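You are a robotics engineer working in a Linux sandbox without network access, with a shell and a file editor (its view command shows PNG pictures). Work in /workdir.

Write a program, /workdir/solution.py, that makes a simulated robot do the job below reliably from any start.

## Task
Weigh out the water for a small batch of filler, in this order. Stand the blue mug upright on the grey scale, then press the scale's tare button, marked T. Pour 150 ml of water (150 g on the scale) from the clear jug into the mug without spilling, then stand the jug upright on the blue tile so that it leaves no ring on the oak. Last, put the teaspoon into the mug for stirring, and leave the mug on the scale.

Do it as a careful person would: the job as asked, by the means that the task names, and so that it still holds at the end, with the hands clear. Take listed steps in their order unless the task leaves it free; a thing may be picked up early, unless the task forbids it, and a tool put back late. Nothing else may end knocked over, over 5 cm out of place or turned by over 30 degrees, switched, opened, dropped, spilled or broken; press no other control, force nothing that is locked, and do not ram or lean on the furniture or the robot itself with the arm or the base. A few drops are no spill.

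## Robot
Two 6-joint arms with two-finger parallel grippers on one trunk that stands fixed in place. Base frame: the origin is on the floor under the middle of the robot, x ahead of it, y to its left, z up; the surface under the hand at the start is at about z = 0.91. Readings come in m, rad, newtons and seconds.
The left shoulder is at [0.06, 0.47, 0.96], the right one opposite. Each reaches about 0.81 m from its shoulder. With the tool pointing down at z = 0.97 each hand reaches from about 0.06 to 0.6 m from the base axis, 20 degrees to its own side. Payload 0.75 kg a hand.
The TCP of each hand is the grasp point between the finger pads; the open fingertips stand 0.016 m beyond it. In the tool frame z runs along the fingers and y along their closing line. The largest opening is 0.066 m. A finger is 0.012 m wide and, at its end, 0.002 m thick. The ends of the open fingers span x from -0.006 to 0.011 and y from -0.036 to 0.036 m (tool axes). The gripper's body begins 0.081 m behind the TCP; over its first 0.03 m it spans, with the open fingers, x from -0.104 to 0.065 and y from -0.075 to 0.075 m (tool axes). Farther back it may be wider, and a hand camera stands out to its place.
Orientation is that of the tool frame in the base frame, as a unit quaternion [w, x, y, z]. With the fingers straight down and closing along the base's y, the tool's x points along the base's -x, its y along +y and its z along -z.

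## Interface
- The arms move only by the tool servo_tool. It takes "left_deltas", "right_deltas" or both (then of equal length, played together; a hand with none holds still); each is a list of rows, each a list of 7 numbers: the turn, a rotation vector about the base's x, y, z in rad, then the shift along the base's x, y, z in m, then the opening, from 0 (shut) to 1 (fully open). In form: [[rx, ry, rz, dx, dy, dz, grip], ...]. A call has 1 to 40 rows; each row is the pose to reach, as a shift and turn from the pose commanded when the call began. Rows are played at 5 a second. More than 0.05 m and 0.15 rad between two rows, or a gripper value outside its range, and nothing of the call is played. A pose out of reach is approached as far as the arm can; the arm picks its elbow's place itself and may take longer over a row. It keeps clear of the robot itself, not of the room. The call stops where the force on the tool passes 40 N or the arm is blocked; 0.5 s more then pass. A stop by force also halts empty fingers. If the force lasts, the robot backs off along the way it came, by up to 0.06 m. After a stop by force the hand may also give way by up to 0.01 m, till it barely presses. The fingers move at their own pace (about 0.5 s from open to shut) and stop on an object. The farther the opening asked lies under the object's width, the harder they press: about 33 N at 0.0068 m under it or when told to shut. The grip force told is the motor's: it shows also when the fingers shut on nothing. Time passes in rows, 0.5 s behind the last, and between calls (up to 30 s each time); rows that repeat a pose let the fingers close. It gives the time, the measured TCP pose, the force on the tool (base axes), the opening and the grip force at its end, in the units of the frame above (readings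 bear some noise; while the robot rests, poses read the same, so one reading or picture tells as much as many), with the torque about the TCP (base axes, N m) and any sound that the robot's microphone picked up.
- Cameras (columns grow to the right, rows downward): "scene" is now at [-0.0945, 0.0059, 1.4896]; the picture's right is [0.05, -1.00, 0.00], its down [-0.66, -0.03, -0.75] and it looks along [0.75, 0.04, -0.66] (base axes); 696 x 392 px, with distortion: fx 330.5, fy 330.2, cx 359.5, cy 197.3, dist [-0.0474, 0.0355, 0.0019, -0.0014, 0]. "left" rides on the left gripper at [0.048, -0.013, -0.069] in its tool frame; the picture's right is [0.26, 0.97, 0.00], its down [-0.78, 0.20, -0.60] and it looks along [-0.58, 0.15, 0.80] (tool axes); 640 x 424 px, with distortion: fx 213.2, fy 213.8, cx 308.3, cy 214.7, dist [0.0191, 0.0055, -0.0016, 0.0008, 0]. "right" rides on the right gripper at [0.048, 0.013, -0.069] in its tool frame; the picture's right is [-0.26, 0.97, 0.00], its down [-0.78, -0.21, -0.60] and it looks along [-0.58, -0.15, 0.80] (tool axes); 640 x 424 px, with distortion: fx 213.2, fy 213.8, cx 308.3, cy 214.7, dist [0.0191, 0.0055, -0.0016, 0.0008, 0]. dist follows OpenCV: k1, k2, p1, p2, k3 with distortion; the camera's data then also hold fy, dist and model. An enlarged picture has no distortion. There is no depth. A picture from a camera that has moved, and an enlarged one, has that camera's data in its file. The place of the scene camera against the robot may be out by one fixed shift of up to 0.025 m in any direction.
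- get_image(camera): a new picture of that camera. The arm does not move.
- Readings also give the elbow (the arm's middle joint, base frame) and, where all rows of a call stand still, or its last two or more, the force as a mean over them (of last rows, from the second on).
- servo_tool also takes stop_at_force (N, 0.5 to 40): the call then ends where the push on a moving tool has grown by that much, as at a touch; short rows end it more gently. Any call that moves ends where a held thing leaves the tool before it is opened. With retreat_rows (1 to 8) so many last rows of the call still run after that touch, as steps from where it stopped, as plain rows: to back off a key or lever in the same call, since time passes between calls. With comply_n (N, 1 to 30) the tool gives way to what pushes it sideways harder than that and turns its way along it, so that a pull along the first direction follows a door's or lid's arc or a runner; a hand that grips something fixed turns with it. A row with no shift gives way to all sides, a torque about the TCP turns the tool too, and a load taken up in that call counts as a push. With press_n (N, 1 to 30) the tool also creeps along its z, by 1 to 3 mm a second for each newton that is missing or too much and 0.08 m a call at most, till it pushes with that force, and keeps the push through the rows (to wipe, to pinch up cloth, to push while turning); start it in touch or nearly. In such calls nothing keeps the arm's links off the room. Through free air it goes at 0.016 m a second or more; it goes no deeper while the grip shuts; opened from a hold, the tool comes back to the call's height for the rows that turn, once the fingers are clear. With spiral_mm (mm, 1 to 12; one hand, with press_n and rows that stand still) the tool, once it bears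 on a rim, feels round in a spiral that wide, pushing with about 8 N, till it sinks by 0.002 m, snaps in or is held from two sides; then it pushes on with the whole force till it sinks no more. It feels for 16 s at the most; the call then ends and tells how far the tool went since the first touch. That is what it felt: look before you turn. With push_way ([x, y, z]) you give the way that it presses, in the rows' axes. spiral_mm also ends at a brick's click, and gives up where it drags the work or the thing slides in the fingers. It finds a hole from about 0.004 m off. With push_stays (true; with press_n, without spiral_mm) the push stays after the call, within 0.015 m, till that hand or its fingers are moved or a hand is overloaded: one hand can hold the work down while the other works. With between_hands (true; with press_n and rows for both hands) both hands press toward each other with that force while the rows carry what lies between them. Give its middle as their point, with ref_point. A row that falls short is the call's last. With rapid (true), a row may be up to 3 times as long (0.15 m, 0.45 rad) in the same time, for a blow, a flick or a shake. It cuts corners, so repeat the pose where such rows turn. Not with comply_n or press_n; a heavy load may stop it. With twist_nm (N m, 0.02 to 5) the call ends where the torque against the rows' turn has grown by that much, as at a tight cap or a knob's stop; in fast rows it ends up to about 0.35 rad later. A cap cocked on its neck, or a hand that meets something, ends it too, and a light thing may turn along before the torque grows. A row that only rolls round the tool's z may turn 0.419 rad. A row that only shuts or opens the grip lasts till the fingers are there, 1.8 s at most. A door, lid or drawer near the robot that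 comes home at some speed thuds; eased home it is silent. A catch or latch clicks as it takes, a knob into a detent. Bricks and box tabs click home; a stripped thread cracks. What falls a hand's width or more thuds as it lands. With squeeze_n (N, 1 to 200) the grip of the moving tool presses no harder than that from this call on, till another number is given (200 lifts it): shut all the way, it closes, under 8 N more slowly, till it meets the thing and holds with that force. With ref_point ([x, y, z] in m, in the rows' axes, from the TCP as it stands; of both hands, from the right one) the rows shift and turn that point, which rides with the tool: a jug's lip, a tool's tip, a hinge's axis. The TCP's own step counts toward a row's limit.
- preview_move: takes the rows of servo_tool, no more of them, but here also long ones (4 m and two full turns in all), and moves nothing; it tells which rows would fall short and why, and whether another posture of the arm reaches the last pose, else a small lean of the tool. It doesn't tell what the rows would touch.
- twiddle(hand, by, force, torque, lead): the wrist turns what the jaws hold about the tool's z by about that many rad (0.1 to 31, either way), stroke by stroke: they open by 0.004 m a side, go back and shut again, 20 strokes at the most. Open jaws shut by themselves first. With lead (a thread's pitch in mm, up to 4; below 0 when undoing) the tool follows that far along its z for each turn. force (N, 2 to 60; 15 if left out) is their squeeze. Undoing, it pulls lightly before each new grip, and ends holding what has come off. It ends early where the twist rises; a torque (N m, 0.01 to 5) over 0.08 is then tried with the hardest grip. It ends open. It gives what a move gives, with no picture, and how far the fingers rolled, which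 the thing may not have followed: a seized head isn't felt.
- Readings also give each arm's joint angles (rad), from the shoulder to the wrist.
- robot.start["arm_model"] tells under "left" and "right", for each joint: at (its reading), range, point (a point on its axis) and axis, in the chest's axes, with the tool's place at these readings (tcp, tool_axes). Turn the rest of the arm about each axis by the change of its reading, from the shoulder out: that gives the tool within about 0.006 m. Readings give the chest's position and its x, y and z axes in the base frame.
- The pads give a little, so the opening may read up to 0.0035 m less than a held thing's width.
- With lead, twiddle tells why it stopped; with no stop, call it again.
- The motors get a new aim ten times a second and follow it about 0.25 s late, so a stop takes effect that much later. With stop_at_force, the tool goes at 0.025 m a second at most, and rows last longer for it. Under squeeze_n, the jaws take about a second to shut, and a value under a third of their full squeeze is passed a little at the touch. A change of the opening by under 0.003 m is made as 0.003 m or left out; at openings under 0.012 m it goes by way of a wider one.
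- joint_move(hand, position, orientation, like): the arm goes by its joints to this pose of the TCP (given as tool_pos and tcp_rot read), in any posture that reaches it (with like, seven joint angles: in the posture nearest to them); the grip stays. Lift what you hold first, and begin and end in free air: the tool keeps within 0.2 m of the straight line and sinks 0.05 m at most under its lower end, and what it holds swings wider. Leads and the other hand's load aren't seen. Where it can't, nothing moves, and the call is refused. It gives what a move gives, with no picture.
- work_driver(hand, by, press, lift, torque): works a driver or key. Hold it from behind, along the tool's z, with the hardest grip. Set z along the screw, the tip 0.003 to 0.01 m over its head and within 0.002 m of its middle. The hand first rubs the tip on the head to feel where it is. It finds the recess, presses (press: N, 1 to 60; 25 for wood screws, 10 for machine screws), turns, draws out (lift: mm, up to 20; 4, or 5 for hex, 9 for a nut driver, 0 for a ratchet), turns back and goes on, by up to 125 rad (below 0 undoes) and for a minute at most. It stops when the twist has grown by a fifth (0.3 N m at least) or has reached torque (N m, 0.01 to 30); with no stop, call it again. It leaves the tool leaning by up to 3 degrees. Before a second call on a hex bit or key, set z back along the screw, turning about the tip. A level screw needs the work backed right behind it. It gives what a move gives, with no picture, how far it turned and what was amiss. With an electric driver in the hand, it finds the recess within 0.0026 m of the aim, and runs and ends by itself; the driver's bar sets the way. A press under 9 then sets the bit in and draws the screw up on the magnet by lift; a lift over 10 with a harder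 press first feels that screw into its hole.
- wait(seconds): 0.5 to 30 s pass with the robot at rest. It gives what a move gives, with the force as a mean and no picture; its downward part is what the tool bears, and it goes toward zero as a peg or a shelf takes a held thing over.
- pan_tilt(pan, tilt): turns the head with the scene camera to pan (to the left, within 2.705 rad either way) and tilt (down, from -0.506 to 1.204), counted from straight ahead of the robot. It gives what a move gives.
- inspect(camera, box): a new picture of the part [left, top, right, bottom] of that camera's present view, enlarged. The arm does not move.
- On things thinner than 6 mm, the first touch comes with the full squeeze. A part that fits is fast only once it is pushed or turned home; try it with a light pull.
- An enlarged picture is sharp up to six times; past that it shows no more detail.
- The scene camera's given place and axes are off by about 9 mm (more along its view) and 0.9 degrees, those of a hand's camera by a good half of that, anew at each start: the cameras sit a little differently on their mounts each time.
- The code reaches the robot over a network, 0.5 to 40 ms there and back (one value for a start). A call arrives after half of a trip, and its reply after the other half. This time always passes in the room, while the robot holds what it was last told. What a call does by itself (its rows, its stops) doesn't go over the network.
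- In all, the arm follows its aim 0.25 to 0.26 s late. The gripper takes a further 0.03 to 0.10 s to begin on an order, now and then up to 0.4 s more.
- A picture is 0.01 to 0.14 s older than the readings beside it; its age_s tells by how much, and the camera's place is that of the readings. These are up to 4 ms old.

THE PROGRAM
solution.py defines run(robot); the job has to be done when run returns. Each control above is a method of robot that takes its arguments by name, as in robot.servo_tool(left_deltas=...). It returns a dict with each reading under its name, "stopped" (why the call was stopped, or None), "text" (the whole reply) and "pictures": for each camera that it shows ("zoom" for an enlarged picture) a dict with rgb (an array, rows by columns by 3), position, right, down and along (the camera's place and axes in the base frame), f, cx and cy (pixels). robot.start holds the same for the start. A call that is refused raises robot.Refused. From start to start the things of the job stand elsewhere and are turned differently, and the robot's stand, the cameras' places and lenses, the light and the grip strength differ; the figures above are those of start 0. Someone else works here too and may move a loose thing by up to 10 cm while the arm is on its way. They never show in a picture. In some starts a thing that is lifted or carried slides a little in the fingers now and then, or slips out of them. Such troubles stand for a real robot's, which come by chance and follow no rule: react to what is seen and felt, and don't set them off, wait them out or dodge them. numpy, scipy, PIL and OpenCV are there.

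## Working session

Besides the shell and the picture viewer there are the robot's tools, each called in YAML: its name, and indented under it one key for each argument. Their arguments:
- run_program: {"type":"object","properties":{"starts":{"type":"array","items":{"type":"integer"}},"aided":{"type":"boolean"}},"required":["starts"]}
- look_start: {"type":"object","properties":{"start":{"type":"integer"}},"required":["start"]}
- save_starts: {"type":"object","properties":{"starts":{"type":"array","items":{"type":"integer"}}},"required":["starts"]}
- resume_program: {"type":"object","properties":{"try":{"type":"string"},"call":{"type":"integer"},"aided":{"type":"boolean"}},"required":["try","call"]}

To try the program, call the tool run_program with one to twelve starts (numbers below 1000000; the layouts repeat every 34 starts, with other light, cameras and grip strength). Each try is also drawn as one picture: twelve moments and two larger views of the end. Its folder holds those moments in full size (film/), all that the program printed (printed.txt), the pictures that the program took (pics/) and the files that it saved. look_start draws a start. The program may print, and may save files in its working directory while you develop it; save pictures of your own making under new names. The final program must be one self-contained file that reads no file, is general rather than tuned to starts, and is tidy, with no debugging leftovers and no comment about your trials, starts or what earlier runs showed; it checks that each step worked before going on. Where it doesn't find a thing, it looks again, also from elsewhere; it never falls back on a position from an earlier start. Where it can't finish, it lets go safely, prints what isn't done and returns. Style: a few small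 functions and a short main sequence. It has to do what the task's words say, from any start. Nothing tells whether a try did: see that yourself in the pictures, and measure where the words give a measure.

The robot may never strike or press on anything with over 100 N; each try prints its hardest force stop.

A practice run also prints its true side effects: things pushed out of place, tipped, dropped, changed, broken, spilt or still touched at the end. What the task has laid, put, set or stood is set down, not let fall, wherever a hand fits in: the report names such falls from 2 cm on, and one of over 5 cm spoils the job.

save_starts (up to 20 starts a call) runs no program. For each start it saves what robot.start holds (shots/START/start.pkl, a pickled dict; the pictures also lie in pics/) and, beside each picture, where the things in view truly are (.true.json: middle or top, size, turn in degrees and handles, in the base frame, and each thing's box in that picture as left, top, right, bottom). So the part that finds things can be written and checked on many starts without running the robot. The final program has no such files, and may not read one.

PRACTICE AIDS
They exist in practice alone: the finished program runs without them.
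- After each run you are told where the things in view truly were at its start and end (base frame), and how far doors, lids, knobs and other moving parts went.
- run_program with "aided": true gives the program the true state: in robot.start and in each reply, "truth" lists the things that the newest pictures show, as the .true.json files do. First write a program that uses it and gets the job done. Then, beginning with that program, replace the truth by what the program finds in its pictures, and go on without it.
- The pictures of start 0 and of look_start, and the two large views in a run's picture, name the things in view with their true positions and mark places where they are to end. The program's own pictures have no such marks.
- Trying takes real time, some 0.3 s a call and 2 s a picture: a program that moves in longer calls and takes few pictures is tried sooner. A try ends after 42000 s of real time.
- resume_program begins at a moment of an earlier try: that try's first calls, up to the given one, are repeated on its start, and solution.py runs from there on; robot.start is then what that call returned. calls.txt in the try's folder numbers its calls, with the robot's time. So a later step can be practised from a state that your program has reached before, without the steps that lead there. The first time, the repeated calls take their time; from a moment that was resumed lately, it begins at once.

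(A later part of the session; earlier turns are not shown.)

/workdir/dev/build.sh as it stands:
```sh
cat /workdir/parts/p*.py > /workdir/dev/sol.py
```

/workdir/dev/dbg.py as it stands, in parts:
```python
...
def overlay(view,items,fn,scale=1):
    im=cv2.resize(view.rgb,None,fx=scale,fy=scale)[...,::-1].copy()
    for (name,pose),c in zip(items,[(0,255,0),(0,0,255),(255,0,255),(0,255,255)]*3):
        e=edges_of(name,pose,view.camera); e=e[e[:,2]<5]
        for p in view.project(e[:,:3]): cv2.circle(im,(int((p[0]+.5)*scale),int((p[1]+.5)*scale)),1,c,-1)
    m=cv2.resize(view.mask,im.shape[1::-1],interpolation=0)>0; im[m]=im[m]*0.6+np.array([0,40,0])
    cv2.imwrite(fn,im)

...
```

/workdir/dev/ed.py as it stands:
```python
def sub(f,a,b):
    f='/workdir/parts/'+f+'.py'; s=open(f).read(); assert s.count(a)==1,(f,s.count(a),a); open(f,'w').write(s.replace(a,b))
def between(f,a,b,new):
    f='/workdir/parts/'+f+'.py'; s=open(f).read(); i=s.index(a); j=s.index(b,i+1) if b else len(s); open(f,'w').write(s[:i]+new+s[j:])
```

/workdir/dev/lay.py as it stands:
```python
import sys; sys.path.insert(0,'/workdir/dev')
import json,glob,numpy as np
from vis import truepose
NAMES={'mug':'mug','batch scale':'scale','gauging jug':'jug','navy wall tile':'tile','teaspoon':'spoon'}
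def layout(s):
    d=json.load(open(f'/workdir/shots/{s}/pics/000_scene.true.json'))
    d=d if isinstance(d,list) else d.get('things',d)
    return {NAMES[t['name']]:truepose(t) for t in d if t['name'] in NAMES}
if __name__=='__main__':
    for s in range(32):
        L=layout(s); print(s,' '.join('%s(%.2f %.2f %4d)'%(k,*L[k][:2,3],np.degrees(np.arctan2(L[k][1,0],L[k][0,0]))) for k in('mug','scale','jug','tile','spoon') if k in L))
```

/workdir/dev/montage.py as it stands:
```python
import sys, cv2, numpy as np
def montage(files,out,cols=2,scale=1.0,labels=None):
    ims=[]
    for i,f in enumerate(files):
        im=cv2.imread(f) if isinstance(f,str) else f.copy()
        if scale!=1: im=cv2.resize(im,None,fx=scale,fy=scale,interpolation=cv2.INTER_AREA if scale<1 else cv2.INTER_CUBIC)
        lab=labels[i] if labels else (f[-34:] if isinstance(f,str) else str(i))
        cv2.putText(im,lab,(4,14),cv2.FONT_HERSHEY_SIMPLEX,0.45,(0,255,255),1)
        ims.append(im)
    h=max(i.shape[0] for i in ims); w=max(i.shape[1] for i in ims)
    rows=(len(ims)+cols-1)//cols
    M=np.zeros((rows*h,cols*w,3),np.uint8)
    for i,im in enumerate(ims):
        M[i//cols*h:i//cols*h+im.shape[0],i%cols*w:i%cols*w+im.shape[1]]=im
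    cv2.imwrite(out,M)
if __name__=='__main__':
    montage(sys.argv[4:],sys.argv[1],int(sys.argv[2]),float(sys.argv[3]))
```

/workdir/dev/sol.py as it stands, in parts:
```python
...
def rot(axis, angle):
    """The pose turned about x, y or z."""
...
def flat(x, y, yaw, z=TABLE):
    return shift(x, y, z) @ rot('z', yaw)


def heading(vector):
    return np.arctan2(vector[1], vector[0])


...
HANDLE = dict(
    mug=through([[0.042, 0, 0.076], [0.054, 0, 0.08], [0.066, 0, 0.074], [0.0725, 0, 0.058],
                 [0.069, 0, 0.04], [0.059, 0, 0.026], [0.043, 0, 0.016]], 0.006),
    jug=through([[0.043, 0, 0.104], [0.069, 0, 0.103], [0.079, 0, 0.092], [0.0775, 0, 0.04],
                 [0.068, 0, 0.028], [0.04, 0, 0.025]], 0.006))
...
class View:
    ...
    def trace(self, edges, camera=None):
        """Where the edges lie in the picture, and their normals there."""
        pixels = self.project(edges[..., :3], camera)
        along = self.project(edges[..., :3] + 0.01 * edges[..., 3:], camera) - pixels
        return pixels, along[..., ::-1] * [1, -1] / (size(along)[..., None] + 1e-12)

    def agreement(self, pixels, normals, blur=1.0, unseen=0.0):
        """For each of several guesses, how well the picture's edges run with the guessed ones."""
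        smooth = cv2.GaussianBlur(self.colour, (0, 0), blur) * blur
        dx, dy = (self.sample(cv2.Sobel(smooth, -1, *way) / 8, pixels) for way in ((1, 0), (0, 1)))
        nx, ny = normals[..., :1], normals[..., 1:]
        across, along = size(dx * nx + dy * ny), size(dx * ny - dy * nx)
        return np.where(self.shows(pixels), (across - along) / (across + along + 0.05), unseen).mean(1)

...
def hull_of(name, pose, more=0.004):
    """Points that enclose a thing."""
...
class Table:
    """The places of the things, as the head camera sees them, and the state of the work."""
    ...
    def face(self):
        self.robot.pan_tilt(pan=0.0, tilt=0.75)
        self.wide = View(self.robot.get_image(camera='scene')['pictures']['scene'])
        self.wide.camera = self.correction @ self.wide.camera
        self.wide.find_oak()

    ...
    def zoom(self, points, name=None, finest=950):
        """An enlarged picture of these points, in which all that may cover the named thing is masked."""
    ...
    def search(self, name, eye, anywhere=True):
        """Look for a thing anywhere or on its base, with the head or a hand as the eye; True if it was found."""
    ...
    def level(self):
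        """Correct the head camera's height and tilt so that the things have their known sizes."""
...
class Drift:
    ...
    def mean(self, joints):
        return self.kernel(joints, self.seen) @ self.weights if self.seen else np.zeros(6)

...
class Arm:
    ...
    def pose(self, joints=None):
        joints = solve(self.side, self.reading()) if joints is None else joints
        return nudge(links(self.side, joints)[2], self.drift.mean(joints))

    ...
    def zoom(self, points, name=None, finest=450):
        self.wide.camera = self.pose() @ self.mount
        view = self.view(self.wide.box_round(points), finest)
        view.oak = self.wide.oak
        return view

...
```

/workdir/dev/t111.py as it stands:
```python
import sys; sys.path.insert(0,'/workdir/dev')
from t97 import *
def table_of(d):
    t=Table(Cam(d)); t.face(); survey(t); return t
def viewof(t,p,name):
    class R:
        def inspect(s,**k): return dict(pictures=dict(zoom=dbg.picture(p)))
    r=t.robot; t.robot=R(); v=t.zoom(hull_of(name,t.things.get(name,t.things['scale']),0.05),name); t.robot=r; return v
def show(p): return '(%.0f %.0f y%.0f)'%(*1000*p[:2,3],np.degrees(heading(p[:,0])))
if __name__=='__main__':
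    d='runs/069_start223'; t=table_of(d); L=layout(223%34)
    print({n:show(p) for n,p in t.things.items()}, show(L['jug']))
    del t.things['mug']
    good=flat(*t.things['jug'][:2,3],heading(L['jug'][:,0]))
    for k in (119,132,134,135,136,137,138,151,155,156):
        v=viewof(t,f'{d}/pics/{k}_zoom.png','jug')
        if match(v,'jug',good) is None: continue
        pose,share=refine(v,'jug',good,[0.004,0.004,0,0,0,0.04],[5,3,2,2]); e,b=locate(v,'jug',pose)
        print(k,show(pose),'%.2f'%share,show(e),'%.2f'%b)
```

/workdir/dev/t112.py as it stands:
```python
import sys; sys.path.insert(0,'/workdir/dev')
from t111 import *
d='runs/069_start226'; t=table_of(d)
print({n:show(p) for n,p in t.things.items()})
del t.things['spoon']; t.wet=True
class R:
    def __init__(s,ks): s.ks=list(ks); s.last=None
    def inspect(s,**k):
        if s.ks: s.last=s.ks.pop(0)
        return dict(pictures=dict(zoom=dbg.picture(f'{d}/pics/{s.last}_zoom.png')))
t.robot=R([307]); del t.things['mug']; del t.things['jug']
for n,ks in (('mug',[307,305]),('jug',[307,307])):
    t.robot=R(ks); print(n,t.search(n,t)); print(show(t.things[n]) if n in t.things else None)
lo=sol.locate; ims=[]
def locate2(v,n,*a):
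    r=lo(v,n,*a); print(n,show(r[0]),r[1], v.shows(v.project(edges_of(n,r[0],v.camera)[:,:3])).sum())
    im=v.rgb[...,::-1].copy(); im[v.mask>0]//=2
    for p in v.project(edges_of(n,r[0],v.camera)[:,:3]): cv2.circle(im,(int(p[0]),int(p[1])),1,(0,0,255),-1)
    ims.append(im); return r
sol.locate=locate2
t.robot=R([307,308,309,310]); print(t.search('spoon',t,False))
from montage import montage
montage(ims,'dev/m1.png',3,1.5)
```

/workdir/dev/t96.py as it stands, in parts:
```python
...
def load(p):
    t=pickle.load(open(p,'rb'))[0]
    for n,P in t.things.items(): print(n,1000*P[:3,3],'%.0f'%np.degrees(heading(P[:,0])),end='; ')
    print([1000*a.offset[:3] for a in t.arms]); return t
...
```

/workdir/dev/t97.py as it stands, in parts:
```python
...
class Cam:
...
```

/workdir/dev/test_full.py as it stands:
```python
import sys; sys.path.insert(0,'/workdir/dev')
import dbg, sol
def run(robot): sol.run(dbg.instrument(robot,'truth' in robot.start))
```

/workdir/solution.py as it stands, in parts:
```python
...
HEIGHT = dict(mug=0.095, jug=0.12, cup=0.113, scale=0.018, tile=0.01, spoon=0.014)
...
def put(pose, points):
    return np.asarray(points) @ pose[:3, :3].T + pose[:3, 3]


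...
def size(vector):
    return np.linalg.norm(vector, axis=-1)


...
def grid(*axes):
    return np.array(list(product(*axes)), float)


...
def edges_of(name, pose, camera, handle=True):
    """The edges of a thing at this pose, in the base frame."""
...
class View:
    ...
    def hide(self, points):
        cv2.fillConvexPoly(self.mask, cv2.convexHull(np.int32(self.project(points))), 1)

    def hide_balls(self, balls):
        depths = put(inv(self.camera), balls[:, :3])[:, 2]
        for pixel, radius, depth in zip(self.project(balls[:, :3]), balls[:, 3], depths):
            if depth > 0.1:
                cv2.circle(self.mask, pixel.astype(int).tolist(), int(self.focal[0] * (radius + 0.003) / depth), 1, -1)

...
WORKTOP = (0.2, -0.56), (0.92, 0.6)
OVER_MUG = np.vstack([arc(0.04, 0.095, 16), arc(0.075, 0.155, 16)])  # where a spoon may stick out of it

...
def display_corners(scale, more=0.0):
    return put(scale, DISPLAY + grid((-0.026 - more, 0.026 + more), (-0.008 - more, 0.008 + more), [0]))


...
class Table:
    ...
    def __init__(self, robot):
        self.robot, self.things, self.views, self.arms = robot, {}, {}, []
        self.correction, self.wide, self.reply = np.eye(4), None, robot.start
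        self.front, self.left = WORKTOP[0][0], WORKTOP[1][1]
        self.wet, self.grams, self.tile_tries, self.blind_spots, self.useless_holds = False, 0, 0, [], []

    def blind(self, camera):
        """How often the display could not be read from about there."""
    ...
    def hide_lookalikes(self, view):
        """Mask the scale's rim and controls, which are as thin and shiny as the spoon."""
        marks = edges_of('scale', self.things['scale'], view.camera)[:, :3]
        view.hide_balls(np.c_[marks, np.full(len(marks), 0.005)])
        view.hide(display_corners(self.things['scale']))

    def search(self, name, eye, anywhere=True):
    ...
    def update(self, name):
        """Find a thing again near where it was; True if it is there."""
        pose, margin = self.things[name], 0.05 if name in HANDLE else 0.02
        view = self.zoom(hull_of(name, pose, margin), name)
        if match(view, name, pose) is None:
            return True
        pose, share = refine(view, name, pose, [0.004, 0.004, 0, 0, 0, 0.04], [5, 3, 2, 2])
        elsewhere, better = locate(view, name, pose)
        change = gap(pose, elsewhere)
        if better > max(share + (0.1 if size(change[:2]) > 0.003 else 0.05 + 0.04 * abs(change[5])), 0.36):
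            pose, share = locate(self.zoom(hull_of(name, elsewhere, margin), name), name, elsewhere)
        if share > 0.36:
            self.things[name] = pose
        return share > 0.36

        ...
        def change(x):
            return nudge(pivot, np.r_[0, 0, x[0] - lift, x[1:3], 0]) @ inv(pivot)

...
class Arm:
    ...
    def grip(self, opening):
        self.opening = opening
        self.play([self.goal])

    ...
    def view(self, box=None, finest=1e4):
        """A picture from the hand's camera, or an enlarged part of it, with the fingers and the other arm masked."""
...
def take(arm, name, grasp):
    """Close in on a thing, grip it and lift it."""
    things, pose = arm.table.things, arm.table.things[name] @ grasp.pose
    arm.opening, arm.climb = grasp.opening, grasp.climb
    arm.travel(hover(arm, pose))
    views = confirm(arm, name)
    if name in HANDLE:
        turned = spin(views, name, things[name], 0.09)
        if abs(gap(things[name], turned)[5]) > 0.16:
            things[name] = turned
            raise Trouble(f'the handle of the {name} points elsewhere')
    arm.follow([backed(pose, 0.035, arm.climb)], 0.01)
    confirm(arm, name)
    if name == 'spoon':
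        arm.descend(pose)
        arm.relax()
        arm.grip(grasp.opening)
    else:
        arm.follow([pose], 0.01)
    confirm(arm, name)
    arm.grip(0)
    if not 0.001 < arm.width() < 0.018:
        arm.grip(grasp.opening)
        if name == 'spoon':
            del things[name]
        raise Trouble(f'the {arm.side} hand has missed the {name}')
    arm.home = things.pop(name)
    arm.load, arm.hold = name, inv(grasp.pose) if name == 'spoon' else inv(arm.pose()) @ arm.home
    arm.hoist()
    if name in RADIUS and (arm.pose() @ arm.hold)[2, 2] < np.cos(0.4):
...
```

View /workdir/dev/m1.png

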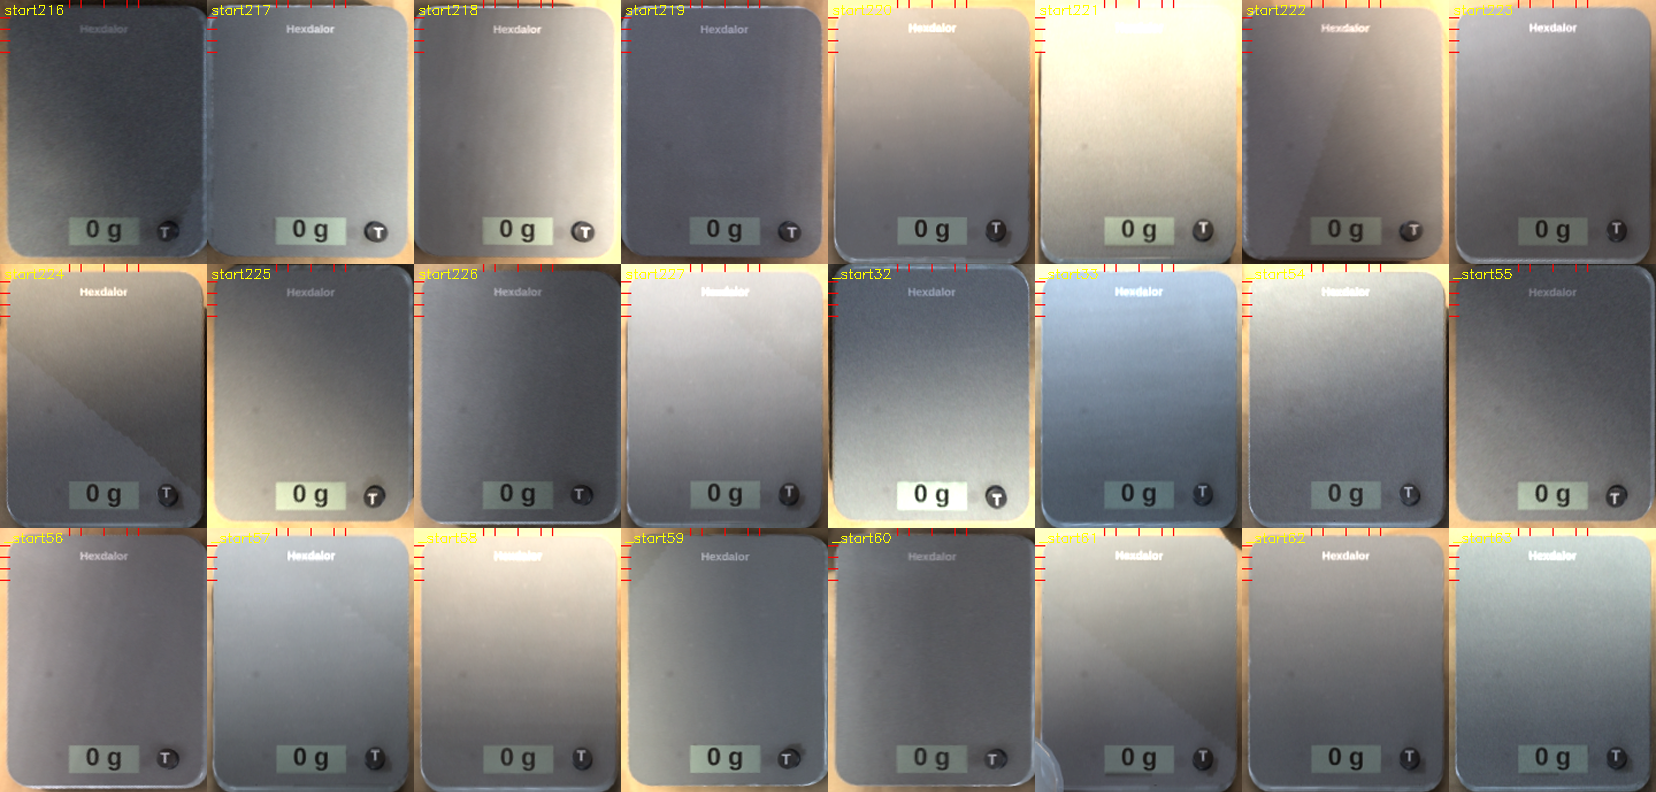

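```bash
cd /workdir; python - <<'EOF'
import sys; sys.path.insert(0,'dev')
from ed import *
sub('p3','''        """Mask the scale's rim and controls, which are as thin and shiny as the spoon."""
        marks = edges_of('scale', self.things['scale'], view.camera)[:, :3]
        view.hide_balls(np.c_[marks, np.full(len(marks), 0.005)])
        view.hide(display_corners(self.things['scale']))
''','''        """Mask the scale's rim, controls and lettering, which are as thin and bright as the spoon."""
        marks = edges_of('scale', self.things['scale'], view.camera)[:, :3]
        view.hide_balls(np.c_[marks, np.full(len(marks), 0.005)])
        view.hide(display_corners(self.things['scale']))
        view.hide(put(self.things['scale'], LETTERING))
''')
sub('p3','''OVER_MUG = ''','''LETTERING = grid((-0.024, 0.024), (0.083, 0.097), [HEIGHT['scale']])
OVER_MUG = ''')
sub('p3','''        self.wet, self.grams, self.tile_tries, self.blind_spots, self.useless_holds = False, 0, 0, [], []
''','''        self.wet, self.grams, self.tile_tries, self.blind_spots, self.useless_holds = False, 0, 0, [], []
        self.seen_closely = None  # the vessel whose handle a hand's camera has seen, and better than the head can
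''')
sub('p3','''        if better > max(share + (0.1 if size(change[:2]) > 0.003 else 0.05 + 0.04 * abs(change[5])), 0.36):
''','''        doubted = name != self.seen_closely or size(change[:2]) > 0.01
        if doubted and better > max(share + (0.1 if size(change[:2]) > 0.003 else 0.05 + 0.04 * abs(change[5])), 0.36):
''')
sub('p7','''            things[name] = turned
            raise''','''            things[name], arm.table.seen_closely = turned, name
            raise''')
sub('p7','''    arm.grip(0)
    if not 0.001''','''    arm.table.seen_closely = None
    arm.grip(0)
    if not 0.001''')
EOF
sh dev/build.sh; python dev/lint.py; OMP_NUM_THREADS=1 python dev/t112.py; cat dev/dbg.py; cp dev/test_full.py solution.py
```

```text
unused ['_', '__init__']
undefined []
zoom unused locals {'name'}
1828 lines; longest 120 over 120: 0
{'scale': '(537 -45 y-160)', 'mug': '(598 -347 y-57)', 'jug': '(462 175 y143)', 'tile': '(620 256 y107)', 'cup': '(739 -162 y170)', 'spoon': '(355 -57 y82)'}
mug True
(536 -61 y-44)
jug True
(618 256 y-165)
spoon (648 56 y112) 0.09375 64
spoon (634 52 y-82) 0.06557377049180328 61
spoon (587 -165 y25) 0.07936507936507936 63
False
import sys; sys.path.insert(0,'/workdir/dev')
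import sol, numpy as np, cv2, pickle, time
T0=time.time()
from sol import *
np.set_printoptions(precision=1,suppress=True,linewidth=200)
N={'mug':'mug','scale':'batch scale','jug':'gauging jug','tile':'navy wall tile','spoon':'teaspoon'}
def tpose(t):
    c=np.array(t['centre']); yaw=np.radians(t['yaw']); off={'mug':0.019,'gauging jug':0.023}.get(t['name'],0)
    return flat(c[0]-off*np.cos(yaw),c[1]-off*np.sin(yaw),yaw,t['foot_top_z'][0])
def truths(robot): return {t['name']:t for t in robot.get_image(camera='scene').get('truth',[])}
def align(things,tr):
    ns=[n for n in('mug','scale','jug','tile') if N[n] in tr]
    A=np.array([things[n][:2,3] for n in ns]); B=np.array([tpose(tr[N[n]])[:2,3] for n in ns])
    a,b=A-A.mean(0),B-B.mean(0); th=np.arctan2((a[:,0]*b[:,1]-a[:,1]*b[:,0]).sum(),(a*b).sum())
    return shift(*B.mean(0))@rot('z',th)@shift(*-A.mean(0))
MID=dict(mug=[.019,0,.0475],jug=[.023,0,.06],spoon=[0,0,.007],scale=[0,0,.009],tile=[0,0,.004])
def compare(robot,A,name,P,tag=''):
    t=truths(robot).get(N[name])
    if t: P=A@P; print('   #',tag,name,'belief-truth',1000*(put(P,MID[name])-t['centre']),'yaw %.0f/%.0f tilt %.1f/%.0f'%(np.degrees(heading(P[:,0])),t['yaw'],np.degrees(np.arccos(min(1,P[2,2]))),t['tilt']))

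class Spy:
    """logs all calls into log.txt"""
    def __init__(s,robot,n=0):
        s.r,s.start,s.Refused,s.n,s.f=robot,robot.start,robot.Refused,n,open('log.txt','w',buffering=1)
    def note(s,*a): print('  ',*a,file=s.f)
    table=None
    def __getattr__(s,m):
        def call(**k):
            r=getattr(s.r,m)(**k); s.n+=1; line='%d %s'%(s.n,m)
            if 'time' in r: s.t=r['time']; line+=' t%.1f'%r['time']
            if 'camera' in k: line+=' '+k['camera']
            for side in('left','right'):
                if side+'_deltas' in k:
                    line+=' %s n%d p%s F%s w%.1f'%(side[0],len(k[side+'_deltas']),1000*np.array(r[side+'_tool_pos']),np.array(r[side+'_force']),1000*r[side+'_grip_width'])
            if m=='servo_tool' and 'truth' in r and getattr(s,'table',None):
                for a in s.table.arms:
                    t={t['name']:t for t in r['truth']}.get(N.get(a.load))
                    if t and a.side+'_deltas' in k:
                        P=shift(*r[a.side+'_tool_pos']); P[:3,:3]=Rotation.from_quat(np.roll(r[a.side+'_tcp_rot'],-1)).as_matrix()
                        line+=' H%s t%d f%d'%(np.round(1000*put(inv(P),t['centre'])).astype(int),t['tilt'],1000*t['foot_top_z'][0])
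            if m=='servo_tool' and getattr(s,'table',None):
                for a in s.table.arms:
                    if a.side+'_deltas' in k:
                        P=shift(*r[a.side+'_tool_pos']); P[:3,:3]=Rotation.from_quat(np.roll(r[a.side+'_tcp_rot'],-1)).as_matrix()
                        cmd=[solve(a.side,nudge(a.sent,np.roll(np.array(row[:6]),3))) for row in k[a.side+'_deltas']]
                        with open('joints.pkl','ab') as f: pickle.dump(dict(n=s.n,side=a.side,cmd=np.array(cmd),q=solve(a.side,P),raw=r.get(a.side+'_joint angles'),F=r[a.side+'_force'],M=r[a.side+'_moment'],load=a.load,stop=r.get('stopped'),goal=a.goal,sag=a.sag.copy(),slack=a.slack.copy()),f)
            if r.get('stopped'): line+=' STOP '+str(r['stopped'])+' '+str([(k,v) for k,v in r.items() if 'sound' in k or 'grip_force' in k])
            for l in r.get('text','').split('\n'):
                if 'sound' in l or 'heard' in l: line+=' | '+l
            print(line,file=s.f); return r
        return call
def checkpoint(tag,table,extra=None):
    r=table.robot; objs=[table]+table.arms
    for o in objs: o.robot=None
    views,table.views=table.views,{k:None for k in table.views}; table.tried=None
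    pickle.dump((table,extra,r.n),open('ck_%s.pkl'%tag,'wb')); table.views=views
    for o in objs: o.robot=r
    r.note('CHECKPOINT',tag,r.n)
def restore(path,robot):
    table,extra,n=pickle.load(open(path,'rb')); robot=Spy(robot,n)
    for o in [table]+table.arms: o.robot=robot
    return robot,table,extra
def overlay(view,items,fn,scale=1):
    im=cv2.resize(view.rgb,None,fx=scale,fy=scale)[...,::-1].copy()
    for (name,pose),c in zip(items,[(0,255,0),(0,0,255),(255,0,255),(0,255,255)]*3):
        e=edges_of(name,pose,view.camera); e=e[e[:,2]<5]
        for p in view.project(e[:,:3]): cv2.circle(im,(int((p[0]+.5)*scale),int((p[1]+.5)*scale)),1,c,-1)
    m=cv2.resize(view.mask,im.shape[1::-1],interpolation=0)>0; im[m]=im[m]*0.6+np.array([0,40,0])
    cv2.imwrite(fn,im)

def instrument(robot,aided=False):
    """wrap sol's functions with notes; returns the Spy"""
    spy=robot if isinstance(robot,Spy) else Spy(robot); S={}
    def wrap(obj,name,show=None,before=False):
        f=getattr(obj,name)
        def g(*a,**k):
            if before: spy.note('>>',name,*[x for x in a if isinstance(x,str)])
            r=f(*a,**k)
            if show: spy.note('--',name,show(r,*a))
            return r
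        g.__doc__=f.__doc__; setattr(obj,name,g)
    def xy(P): return '(%.0f %.0f %.0f y%.0f t%.0f)'%(*(1000*P[:3,3]),np.degrees(heading(P[:,0])),np.degrees(np.arccos(min(1,P[2,2]))))
    wrap(sol,'match',lambda r,v,n,p:'%s %s'%(n,r and round(r,2)))
    wrap(sol,'read_display',lambda r,*a:'%.2f %d'%r)
    wrap(sol,'register',lambda r,v,t,p,c:'%s n%d %s'%(list(t) if len(t)==1 else '',r[2],1000*gap(shift(*p),r[0]@shift(*p))))
    wrap(sol,'locate',lambda r,v,n,*a:'%s %s %.2f'%(n,xy(r[0]),r[1]))
    wrap(Table,'search',lambda r,t,n,e,*_:'%s %s'%(n,r and xy(t.things[n])))
    wrap(Table,'update',lambda r,t,n:'%s %s %s'%(n,r,xy(t.things[n])))
    def tr(r,a):
        P=a.pose()@a.hold; o='%.0f '%(1000*r)+xy(P)
        if aided and 'A' in S:
            t=truths(spy).get(N[a.load]); P=S['A']@P
            if t: o+=' ERR %s yaw %.0f tilt %.0f'%(1000*(put(P,MID[a.load])-t['centre']),t['yaw'],t['tilt'])
        return o
    wrap(Arm,'track',tr); wrap(Arm,'descend',lambda r,a,p,*_:1000*gap(p,a.pose()))
    for n in('take','set_down','release','put_back','recover','bring_round','stream','weigh','watch'): wrap(sol,n,None,True)
    sp=sol.spin
    def spin(views,name,pose,*a):
        r=sp(views,name,pose,*a)
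        if len(views)>1: pickle.dump((views,name,pose),open('spin_%d.pkl'%spy.n,'wb')); spy.note('-- spin',name,xy(pose),xy(r))
        return r
    sol.spin=spin
    at=sol.attempt
    def attempt(step,table):
        spy.note('== STEP',step.__doc__,'wall %.0f cpu %.0f'%(time.time()-T0,time.process_time()))
        if aided and 'A' not in S and len(table.things)>3: S['A']=align(table.things,truths(spy))
        spy.table=table; checkpoint(step.__name__,table); return at(step,table)
    sol.attempt=attempt
    return spy
def resume(robot,run,tag,aided=False):
    spy,table,_=restore('/workdir/runs/%s/ck_%s.pkl'%(run,tag),robot); instrument(spy,aided)
    steps=[survey,stand_mug,tare,pour,stand_jug,add_spoon]; steps=steps[[s.__name__ for s in steps].index(tag):]
    return table,steps
def picture(path):
    import json
    d=json.load(open(path.replace('.png','.json'))); d=d.get('camera',d) if isinstance(d.get('camera'),dict) else d
    d['rgb']=cv2.imread(path)[...,::-1].copy()
    for k in('position','right','down','along','dist'):
        if k in d: d[k]=np.array(d[k])
    return d

def adopt(table,robot):
    for a in table.arms:
        table.reply=robot.start; a.sent=a.reading(); a.relax(); a.opening=a.width(); a.load=None
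```

run_program:
  starts: [218,223]
  aided: true

```text
start 218: the program ran to its end; ended at 331 s after 330 calls; force stops 0; side effects: none; picture: runs/070_start218/film.png
truly, at the start (base frame, m): mug middle [0.375, -0.242, 0.957], turned -115.0 degrees; batch scale middle [0.526, -0.039, 0.919], turned 8.0 degrees; batch scale tare button middle [0.592, -0.117, 0.929], slid to -0.0 (shut 0.0, open 0.002); gauging jug middle [0.313, 0.162, 0.97], turned 150.0 degrees; navy wall tile middle [0.611, 0.272, 0.914], turned 88.0 degrees; teaspoon middle [0.383, -0.076, 0.917], turned -96.0 degrees
truly, at the end (base frame, m): mug middle [0.514, -0.031, 0.975], turned -156.0 degrees; batch scale middle [0.526, -0.039, 0.919], turned 8.0 degrees; batch scale tare button middle [0.592, -0.117, 0.929], slid to -0.0 (shut 0.0, open 0.002); gauging jug middle [0.599, 0.289, 0.978], turned 117.0 degrees; navy wall tile middle [0.611, 0.272, 0.914], turned 88.0 degrees; teaspoon middle [0.525, -0.001, 0.998], turned -60.0 degrees
truly, parts that move: batch scale tare button slides from 0 (shut) to 2 (open) mm: -0 at the start, -0 to 2 on the way, -0 at the end
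Done, with 147 g of water in the mug.

start 223: the program ran to its end; ended at 329 s after 332 calls; force stops 0; side effects: none; picture: runs/070_start223/film.png
truly, at the start (base frame, m): mug middle [0.448, -0.417, 0.957], turned 116.0 degrees; batch scale middle [0.537, -0.168, 0.919], turned -104.0 degrees; batch scale tare button middle [0.44, -0.201, 0.929], slid to -0.0 (shut 0.0, open 0.002); gauging jug middle [0.377, 0.064, 0.97], turned -9.0 degrees; navy wall tile middle [0.644, 0.009, 0.914], turned -8.0 degrees; teaspoon middle [0.332, -0.351, 0.917], turned 100.0 degrees
truly, at the end (base frame, m): mug middle [0.511, -0.104, 0.975], turned 121.0 degrees; batch scale middle [0.537, -0.168, 0.919], turned -104.0 degrees; batch scale tare button middle [0.44, -0.201, 0.929], slid to -0.0 (shut 0.0, open 0.002); gauging jug middle [0.661, 0.024, 0.978], turned 49.0 degrees; navy wall tile middle [0.644, 0.009, 0.914], turned -8.0 degrees; teaspoon middle [0.542, -0.111, 1.0], turned -159.0 degrees
truly, parts that move: batch scale tare button slides from 0 (shut) to 2 (open) mm: -0 at the start, -0 to 2 on the way, -0 at the end
Done, with 151 g of water in the mug.
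```

```bash
cd /workdir; awk '/STEP pour/{f=1} f' runs/070_start218/log.txt | head -120 | cut -c1-170; echo ======; awk '/STEP pour/{f=1} f' runs/070_start223/log.txt | grep -E 'spin|update|locate|>>' | head -40 | cut -c1-150
```

```text
   == STEP pour the water wall 189 cpu 16
   CHECKPOINT pour 107
108 inspect scene
   -- match mug 0.65
   -- locate mug (523 -23 928 y-157 t0) 0.66
   -- update mug True (523 -23 928 y-157 t0)
109 inspect scene
   -- match jug 0.73
   -- locate jug (324 153 910 y150 t0) 0.78
   -- update jug True (324 153 910 y150 t0)
   >> bring_round jug
   >> take jug
110 servo_tool t145.1 l n34 p[ 302.7  136.1 1129.8] F[ -9.9  14.5 -12.6] w30.1
111 inspect scene
112 get_image left
   -- register  n200 [-1.   0.4  1.9 -0.5  4.2 -0.3]
   -- match jug 0.73
   -- match jug 0.51
   -- spin jug (324 153 910 y150 t0) (324 153 910 y150 t0)
113 servo_tool t147.9 l n7 p[ 308.6  131.8 1056.9] F[ 2.5 -4.2  7.7] w30.1
114 servo_tool t148.6 l n1 p[ 308.6  131.5 1057.9] F[-10.2  12.5  -8.6] w30.1
115 servo_tool t149.3 l n1 p[ 308.7  131.4 1060.2] F[-2.5  3.4 -9.5] w30.1
116 inspect scene
117 get_image left
   -- register  n164 [-1.1 -1.7  1.   1.8  1.  -0.4]
   -- match jug 0.67
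   -- match jug 0.49
118 servo_tool t151.4 l n4 p[ 309.2  129.7 1024.2] F[ 2.2 -1.7  7. ] w30.1
119 inspect scene
120 get_image left
   -- register  n144 [-2.2  0.5  0.9  0.6 -0.4 -0.2]
   -- match jug 0.78
   -- match jug 0.51
121 servo_tool t153.0 l n1 p[ 309.   129.6 1022.1] F[-4.2  7.   0.5] w4.3
122 servo_tool t154.2 l n3 p[ 309.7  127.9 1042.9] F[ -1.9   2.  -11.4] w4.0 H[23 28 51] t4 f926
123 servo_tool t154.9 l n1 p[ 310.3  129.4 1043.9] F[ 10.  -13.9  -0.1] w4.0 H[22 27 52] t3 f927
124 get_image left
   -- register  n26 [ 1.4 -1.6 -2.4  5.3 -3.8  3. ]
125 inspect scene
   -- register ['jug'] n88 [  1.8   1.7  -3.1 -33.   63.  -64.7]
   -- register ['jug'] n84 [  2.    1.5  -3.3 162.7 225.  -74.3]
   -- register ['jug'] n72 [ -1.1   1.2  -5.3 321.4 343.8  32.4]
   -- register ['jug'] n0 [  -6.6    3.4   -7.2  -89.   -10.7 -110.8]
126 get_image scene
   -- track 10 (321 149 926 y146 t4) ERR [-1.  -0.5 -2.9] yaw 148 tilt 3
   >> set_down
127 servo_tool t157.9 l n3 p[ 321.6  139.4 1048.3] F[ 10.1 -11.6  -0.2] w4.0 H[23 29 52] t4 f931
128 servo_tool t159.0 l n3 p[ 334.5  152.9 1045.7] F[ 12.6 -15.4   3.1] w4.0 H[23 30 51] t3 f929
129 servo_tool t160.2 l n3 p[ 348.1  167.2 1043.2] F[10.1 -9.8 -1.3] w4.0 H[23 30 51] t3 f926
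130 servo_tool t161.3 l n3 p[ 360.2  178.9 1043.8] F[ 1.7 -2.1 -4.7] w4.0 H[23 32 51] t3 f927
131 servo_tool t162.4 l n2 p[ 365.7  183.9 1044.3] F[ 3.2 -2.8  2.7] w4.0 H[23 32 51] t3 f927
132 get_image left
   -- register  n17 [-0.3 -2.9 -0.9 14.4  4.3  0.3]
133 inspect scene
   -- register ['jug'] n79 [ -1.2   2.8   0.4 -35.7 -12.7 -32.8]
   -- register ['jug'] n80 [  -1.2    2.8    0.4 -284.5    6.6  -49.3]
   -- register ['jug'] n76 [  -0.6    1.     0.6 -510.5   30.7  -50.5]
   -- register ['jug'] n0 [   2.9    3.7    1.9  -53.8  -41.9 -121.7]
134 get_image scene
   -- track 4 (391 177 931 y99 t2) ERR [-3.5  0.3  0.1] yaw 103 tilt 3
135 servo_tool t165.2 l n3 p[ 368.3  181.4 1037.8] F[-12.8  11.4 -12.2] w4.1 H[23 32 51] t1 f924
136 servo_tool t165.9 l n1 p[ 369.5  179.1 1035.5] F[ 14.5 -12.1   3.3] w4.1 H[22 32 51] t1 f922
137 servo_tool t166.6 l n1 p[ 368.6  179.7 1038.7] F[ -2.1   2.5 -10.6] w4.1 H[23 32 51] t0 f925
138 servo_tool t167.3 l n1 p[ 369.5  179.1 1038.1] F[ 13.2 -11.4   3.6] w4.1 H[23 32 51] t1 f925
139 servo_tool t168.1 l n1 p[ 368.4  180.1 1037. ] F[ 7.8 -5.1 -2.1] w4.1 H[23 32 50] t0 f924
140 servo_tool t168.8 l n1 p[ 368.6  179.5 1031.4] F[ 9.2 -7.8  3.2] w4.1 H[23 32 51] t0 f918
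141 servo_tool t169.5 l n1 p[ 368.9  179.7 1026.4] F[ 8.3 -7.9  2.7] w4.1 H[23 31 51] t0 f913
142 servo_tool t170.2 l n1 p[ 368.8  179.2 1023. ] F[ 4.3 -3.3  3.6] w4.1 H[22 32 51] t1 f910
143 servo_tool t170.9 l n1 p[ 369.   178.6 1022.2] F[ 9.1 -6.6 17.2] w4.1 H[23 32 51] t0 f910
   -- descend [  0.7  -1.3  -1.  -10.3 -12.8  -4.8]
   >> release
144 servo_tool t172.2 l n1 p[ 368.9  178.7 1020.1] F[ 0.1  1.3 -1.4] w34.0
145 servo_tool t174.3 l n8 p[ 367.2  180.7 1093.6] F[-13.1  11.3 -10.9] w34.0
146 servo_tool t180.6 l n29 p[ 313.1  512.9 1188.6] F[ 1.6 -0.7 -5.7] w34.0
147 inspect scene
   -- match jug 0.65
   -- locate jug (399 178 910 y105 t0) 0.72
148 inspect scene
   -- locate jug (399 179 910 y105 t0) 0.72
   -- update jug True (399 179 910 y105 t0)
   >> take jug
149 servo_tool t189.4 l n35 p[ 312.7  254.5 1043.2] F[ 1.9 -1.1  4.5] w34.0
150 inspect scene
151 get_image left
   -- register  n152 [-4.3 -5.8  3.3 -4.6 -5.4 -7.3]
   -- match jug 0.76
   -- match jug 0.72
   -- spin jug (399 179 910 y105 t0) (399 179 910 y105 t0)
152 servo_tool t192.2 l n7 p[ 360.1  254.3 1005.9] F[-2.2 -0.2  4.4] w34.0
153 servo_tool t192.9 l n1 p[ 365.   253.4 1007.8] F[-7.5  9.6 -1.6] w34.0
154 servo_tool t193.6 l n1 p[ 363.7  253.2 1006.4] F[  6.1 -13.   -1.6] w34.0
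155 servo_tool t194.3 l n1 p[ 363.   255.8 1007.7] F[ 6.2 -7.2 -1.5] w34.0
156 inspect scene
157 get_image left
   -- register  n79 [-0.3  0.2 -0.2 -0.5  1.8 -5. ]
   -- match jug 0.68
   -- match jug 0.65
158 servo_tool t196.2 l n4 p[393.8 256.3 991.3] F[-8.1  8.6  0.3] w34.0
159 servo_tool t197.0 l n1 p[394.1 256.5 991. ] F[  6.9 -12.   -0.7] w34.0
160 servo_tool t197.7 l n1 p[394.3 257.1 991.1] F[  6.2 -12.9  -3.8] w34.0
161 inspect scene
162 get_image left
   -- register  n74 [-1.1  0.   1.  -0.4  1.2 -3. ]
   -- match jug 0.67
   -- match jug 0.78
163 servo_tool t199.2 l n1 p[393.8 258.  990.8] F[  6.1 -13.2   0.2] w10.3
164 servo_tool t200.3 l n3 p[ 394.6  257.3 1011.8] F[  0.5  -0.6 -13.7] w9.2 H[ 25 -57  10] t6 f920
165 get_image left
   -- register  n35 [ 0.6 -0.9 -1.1  6.6 -1.8  0.6]
166 inspect scene
   -- register ['jug'] n67 [ -5.9  -0.4   3.7  62.1 111.7  43.6]
   -- register ['jug'] n62 [  -5.9   -0.4    3.7   91.5 -135.6   31.1]
   -- register ['jug'] n65 [  -5.    -0.7    2.9   91.4 -379.7   -4.4]
   -- register ['jug'] n52 [   8.4    2.8   -0.7   77.5 -339.9  -32.3]
167 get_image scene
   -- track 15 (388 185 929 y107 t8) ERR [-5.1  1.2  1.4] yaw 107 tilt 6
168 inspect scene
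   -- match mug 0.65
   -- locate mug (523 -23 928 y-157 t0) 0.65
   -- update mug True (523 -23 928 y-157 t0)
======
   -- locate mug (547 -125 928 y121 t0) 0.63
   -- update mug True (547 -125 928 y121 t0)
   -- locate jug (378 63 910 y39 t0) 0.52
   -- locate jug (379 63 910 y40 t0) 0.48
   -- update jug True (379 63 910 y40 t0)
   >> bring_round jug
   >> take jug
   -- locate jug (380 62 910 y41 t0) 0.41
   -- spin jug (379 63 910 y40 t0) (379 63 910 y40 t0)
   -- locate jug (376 60 910 y41 t0) 0.38
   >> set_down
   >> release
   -- locate jug (378 66 910 y32 t0) 0.55
   -- locate jug (379 65 910 y33 t0) 0.54
   -- update jug True (379 65 910 y33 t0)
   >> take jug
   -- locate jug (378 66 910 y32 t0) 0.52
   -- spin jug (379 65 910 y33 t0) (379 65 910 y33 t0)
   -- locate jug (378 66 910 y42 t0) 0.48
   -- locate jug (378 66 910 y40 t0) 0.57
   -- locate mug (547 -125 928 y121 t0) 0.66
   -- update mug True (547 -125 928 y121 t0)
   >> stream
   -- locate tile (669 4 910 y-8 t0) 0.76
   -- update tile True (669 4 910 y-8 t0)
   >> set_down tile
   >> release
   -- locate jug (671 3 920 y47 t0) 0.72
   -- locate jug (671 2 920 y48 t0) 0.66
   -- update jug True (671 2 920 y48 t0)
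   -- locate mug (547 -125 928 y121 t0) 0.69
   -- update mug True (547 -125 928 y121 t0)
   -- locate spoon (357 -358 910 y100 t0) 0.75
   -- update spoon True (357 -358 910 y100 t0)
   >> take spoon
   >> release
   -- locate mug (547 -125 928 y121 t0) 0.69
   -- update mug True (547 -125 928 y121 t0)
   >> weigh
   -- locate spoon (604 -271 928 y-8 t0) 0.09
```

```bash
cd /workdir; ls runs/070_start223/spin*; cat > dev/t114.py <<'EOF'
import sys; sys.path.insert(0,'/workdir/dev')
from t111 import *
from montage import montage
f=sys.argv[1]; views,name,pose=pickle.load(open(f,'rb'))
turns=np.arange(-np.pi,np.pi,0.06); poses=[pose@rot('z',t) for t in turns]; count=2*len(HANDLE[name])
S=[]
for v in views:
    g=np.array([edges_of(name,p,v.camera)[-count:] for p in poses]); S.append(v.agreement(*v.trace(g),1.2,0.22))
y0=np.degrees(heading(pose[:,0]))
for t,a,b in zip(turns,*S):
    if abs(t)<1.5: print('%.0f %.2f %.2f %.2f'%(y0+np.degrees(t),a,b,a+b))
true=flat(*pose[:2,3],np.radians(float(sys.argv[2])),pose[2,3])
for i,v in enumerate(views): dbg.overlay(v,[(name,true),(name,pose)],f'dev/o{i}.png',2 if i==0 else 1.3)
montage(['dev/o0.png','dev/o1.png'],'dev/m1.png',2,1)
EOF
OMP_NUM_THREADS=1 python dev/t114.py $(ls runs/070_start223/spin_1[01]* | head -1) -7
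```

```text
runs/070_start223/spin_101.pkl
runs/070_start223/spin_146.pkl
runs/070_start223/spin_33.pkl
-43 -0.06 -0.13 -0.19
-40 -0.05 -0.12 -0.17
-36 0.05 -0.14 -0.09
-33 0.03 -0.15 -0.12
-30 -0.00 -0.16 -0.16
-26 0.05 -0.15 -0.10
-23 0.02 -0.16 -0.14
-19 0.01 -0.11 -0.10
-16 -0.02 -0.11 -0.13
-12 0.00 -0.08 -0.08
-9 0.04 0.04 0.09
-6 -0.10 0.01 -0.09
-2 -0.10 0.03 -0.07
1 -0.08 0.09 0.00
5 -0.13 0.08 -0.05
8 -0.14 0.09 -0.05
12 -0.14 0.11 -0.03
15 -0.13 0.12 -0.02
19 -0.09 0.13 0.03
22 -0.09 0.15 0.07
25 -0.05 0.16 0.11
29 -0.02 0.15 0.13
32 -0.02 0.16 0.14
36 0.05 0.17 0.22
39 0.09 0.17 0.26
43 0.03 0.17 0.20
46 0.03 0.17 0.20
49 0.05 0.17 0.22
53 0.04 0.11 0.15
56 -0.04 0.12 0.08
60 -0.05 0.09 0.04
63 -0.05 0.04 -0.02
67 -0.04 0.03 -0.01
70 -0.03 0.02 -0.01
74 -0.03 0.03 0.00
77 -0.00 0.05 0.05
80 -0.02 0.03 0.01
84 -0.00 0.01 0.01
87 -0.02 0.01 -0.01
91 -0.02 0.01 -0.01
94 -0.01 0.03 0.03
98 0.03 -0.01 0.02
101 0.02 0.00 0.02
104 0.01 0.01 0.02
108 0.01 -0.01 0.00
111 -0.00 -0.01 -0.01
115 0.00 -0.01 -0.01
118 -0.01 -0.01 -0.02
122 -0.01 -0.00 -0.02
125 -0.03 -0.00 -0.03
```

View /workdir/dev/m1.png

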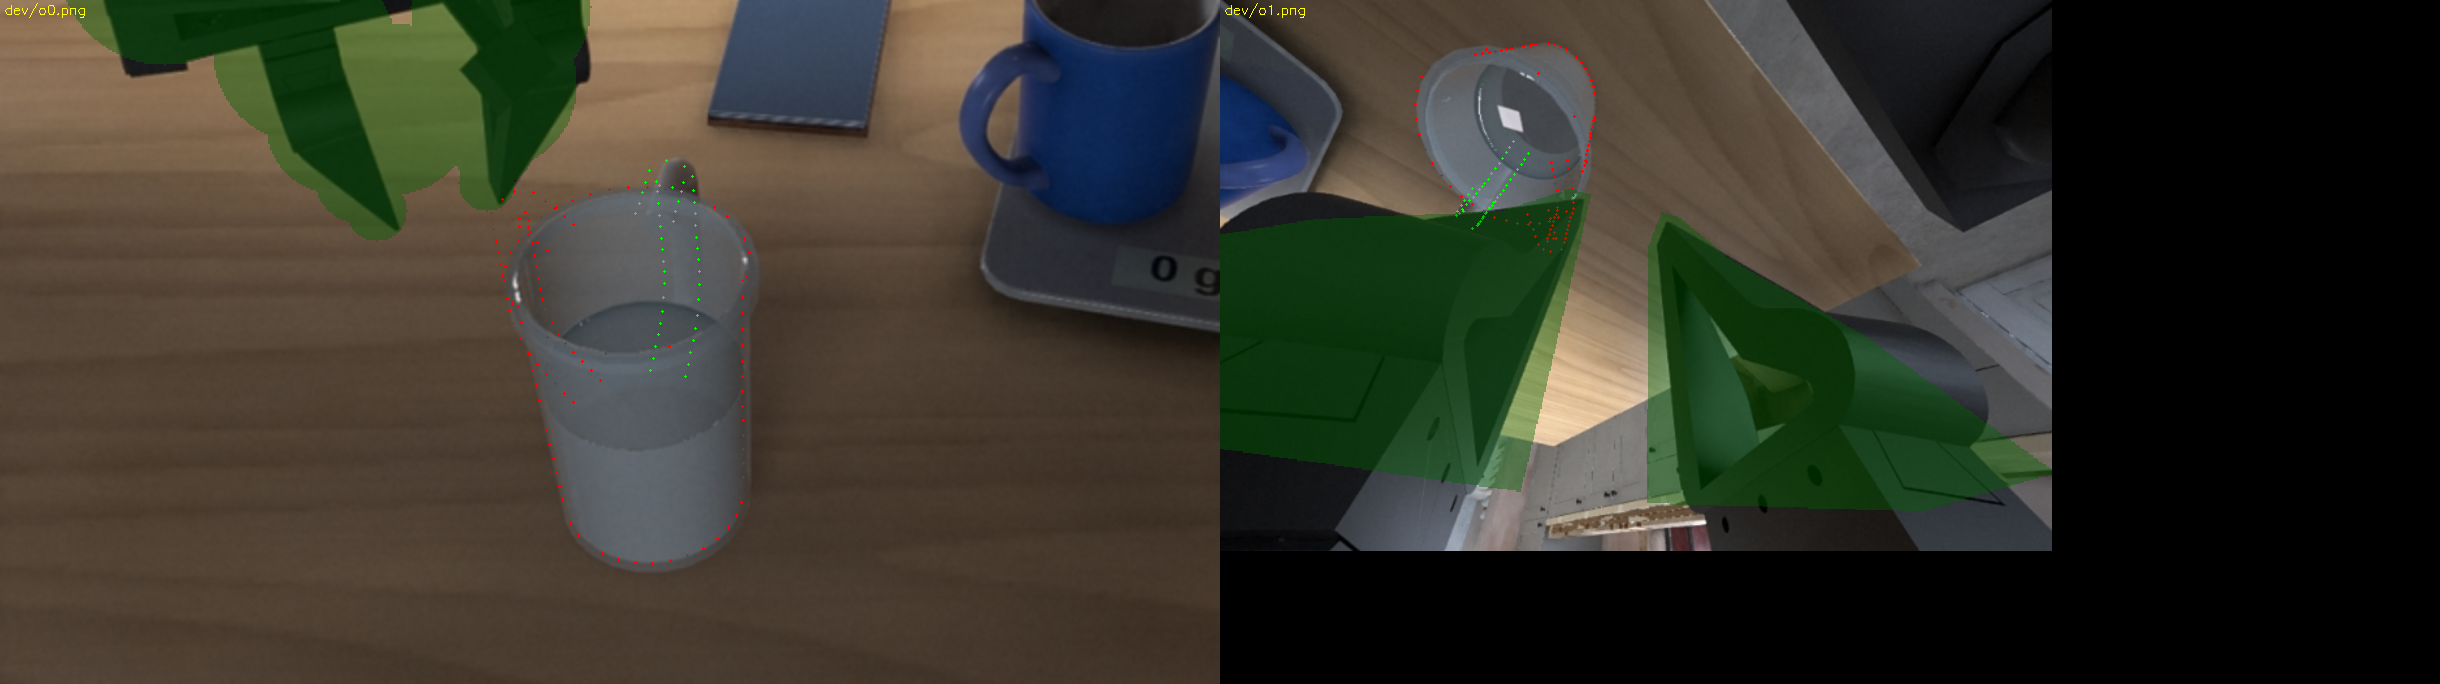

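```bash
cd /workdir; cat > dev/t115.py <<'EOF'
"""dataset of head views of jug and mug with true yaws"""
import sys; sys.path.insert(0,'/workdir/dev')
from t97 import *
def one(d):
    s=int(d.split('start')[1]); L=layout(s%34)
    try:
        t=Table(Cam(d)); t.face()
        if abs(t.wide.camera[1,2])>0.04: return []
        for n in('scale','mug','jug','tile'):
            t.search(n,t)
            if n in('scale','tile'): t.level()
        T=t.things
        A=np.array([T[n][:2,3] for n in('scale','mug','jug')]); B=np.array([L[n][:2,3] for n in('scale','mug','jug')])
    except Exception as e: return []
    a,b=A-A.mean(0),B-B.mean(0); th=np.arctan2((a[:,0]*b[:,1]-a[:,1]*b[:,0]).sum(),(a*b).sum())
    out=[]
    for n in('mug','jug'):
        v=t.zoom(hull_of(n,T[n],0.05),n); v.colour=None
        out.append((s,n,v,T[n],heading(L[n][:,0])-th))
    return out
if __name__=='__main__':
    from multiprocessing import Pool
    ds={int(d.split('start')[1]):d for d in sorted(glob.glob('runs/0[2-9]*_start*')) if glob.glob(d+'/pics/00[1-9]_scene.png')}
    sel=[d for s,d in sorted(ds.items(),key=lambda e:(e[0]%34,e[0])) if s%34<32]
    R=sum(Pool(2).map(one,sel,1),[]); pickle.dump(R,open('dev/spins.pkl','wb')); print(len(R))
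    for s,n,v,p,y in R:
        e=(np.degrees(heading(p[:,0])-y)+180)%360-180; away=(np.degrees(y-heading(p[:3,3]-v.camera[:3,3]))+180)%360-180
        if abs(e)>6: print(s,s%34,n,'err %.0f away %.0f'%(e,away))
EOF
time OMP_NUM_THREADS=1 python dev/t115.py
```

```text
310
43 9 mug err -27 away 9
77 9 mug err -40 away 9
145 9 mug err 12 away 8
45 11 jug err 129 away 25
113 11 jug err 135 away 25
16 16 mug err 51 away -20
50 16 mug err 51 away -20
84 16 mug err 50 away -19
118 16 mug err 52 away -21
220 16 mug err 51 away -19
19 19 jug err 48 away -16
87 19 jug err 60 away -16
121 19 jug err 46 away -17
155 19 jug err 51 away -20
223 19 jug err 50 away -17
21 21 mug err 36 away -4
55 21 mug err 34 away -4
225 21 mug err 35 away -4
22 22 mug err 56 away -27
56 22 mug err 57 away -27
29 29 mug err -19 away -13
29 29 jug err 10 away 15
63 29 mug err -20 away -12
63 29 jug err 8 away 17
31 31 mug err 39 away -9
real	1m51.584s
user	3m33.683s
sys	0m5.329s
```

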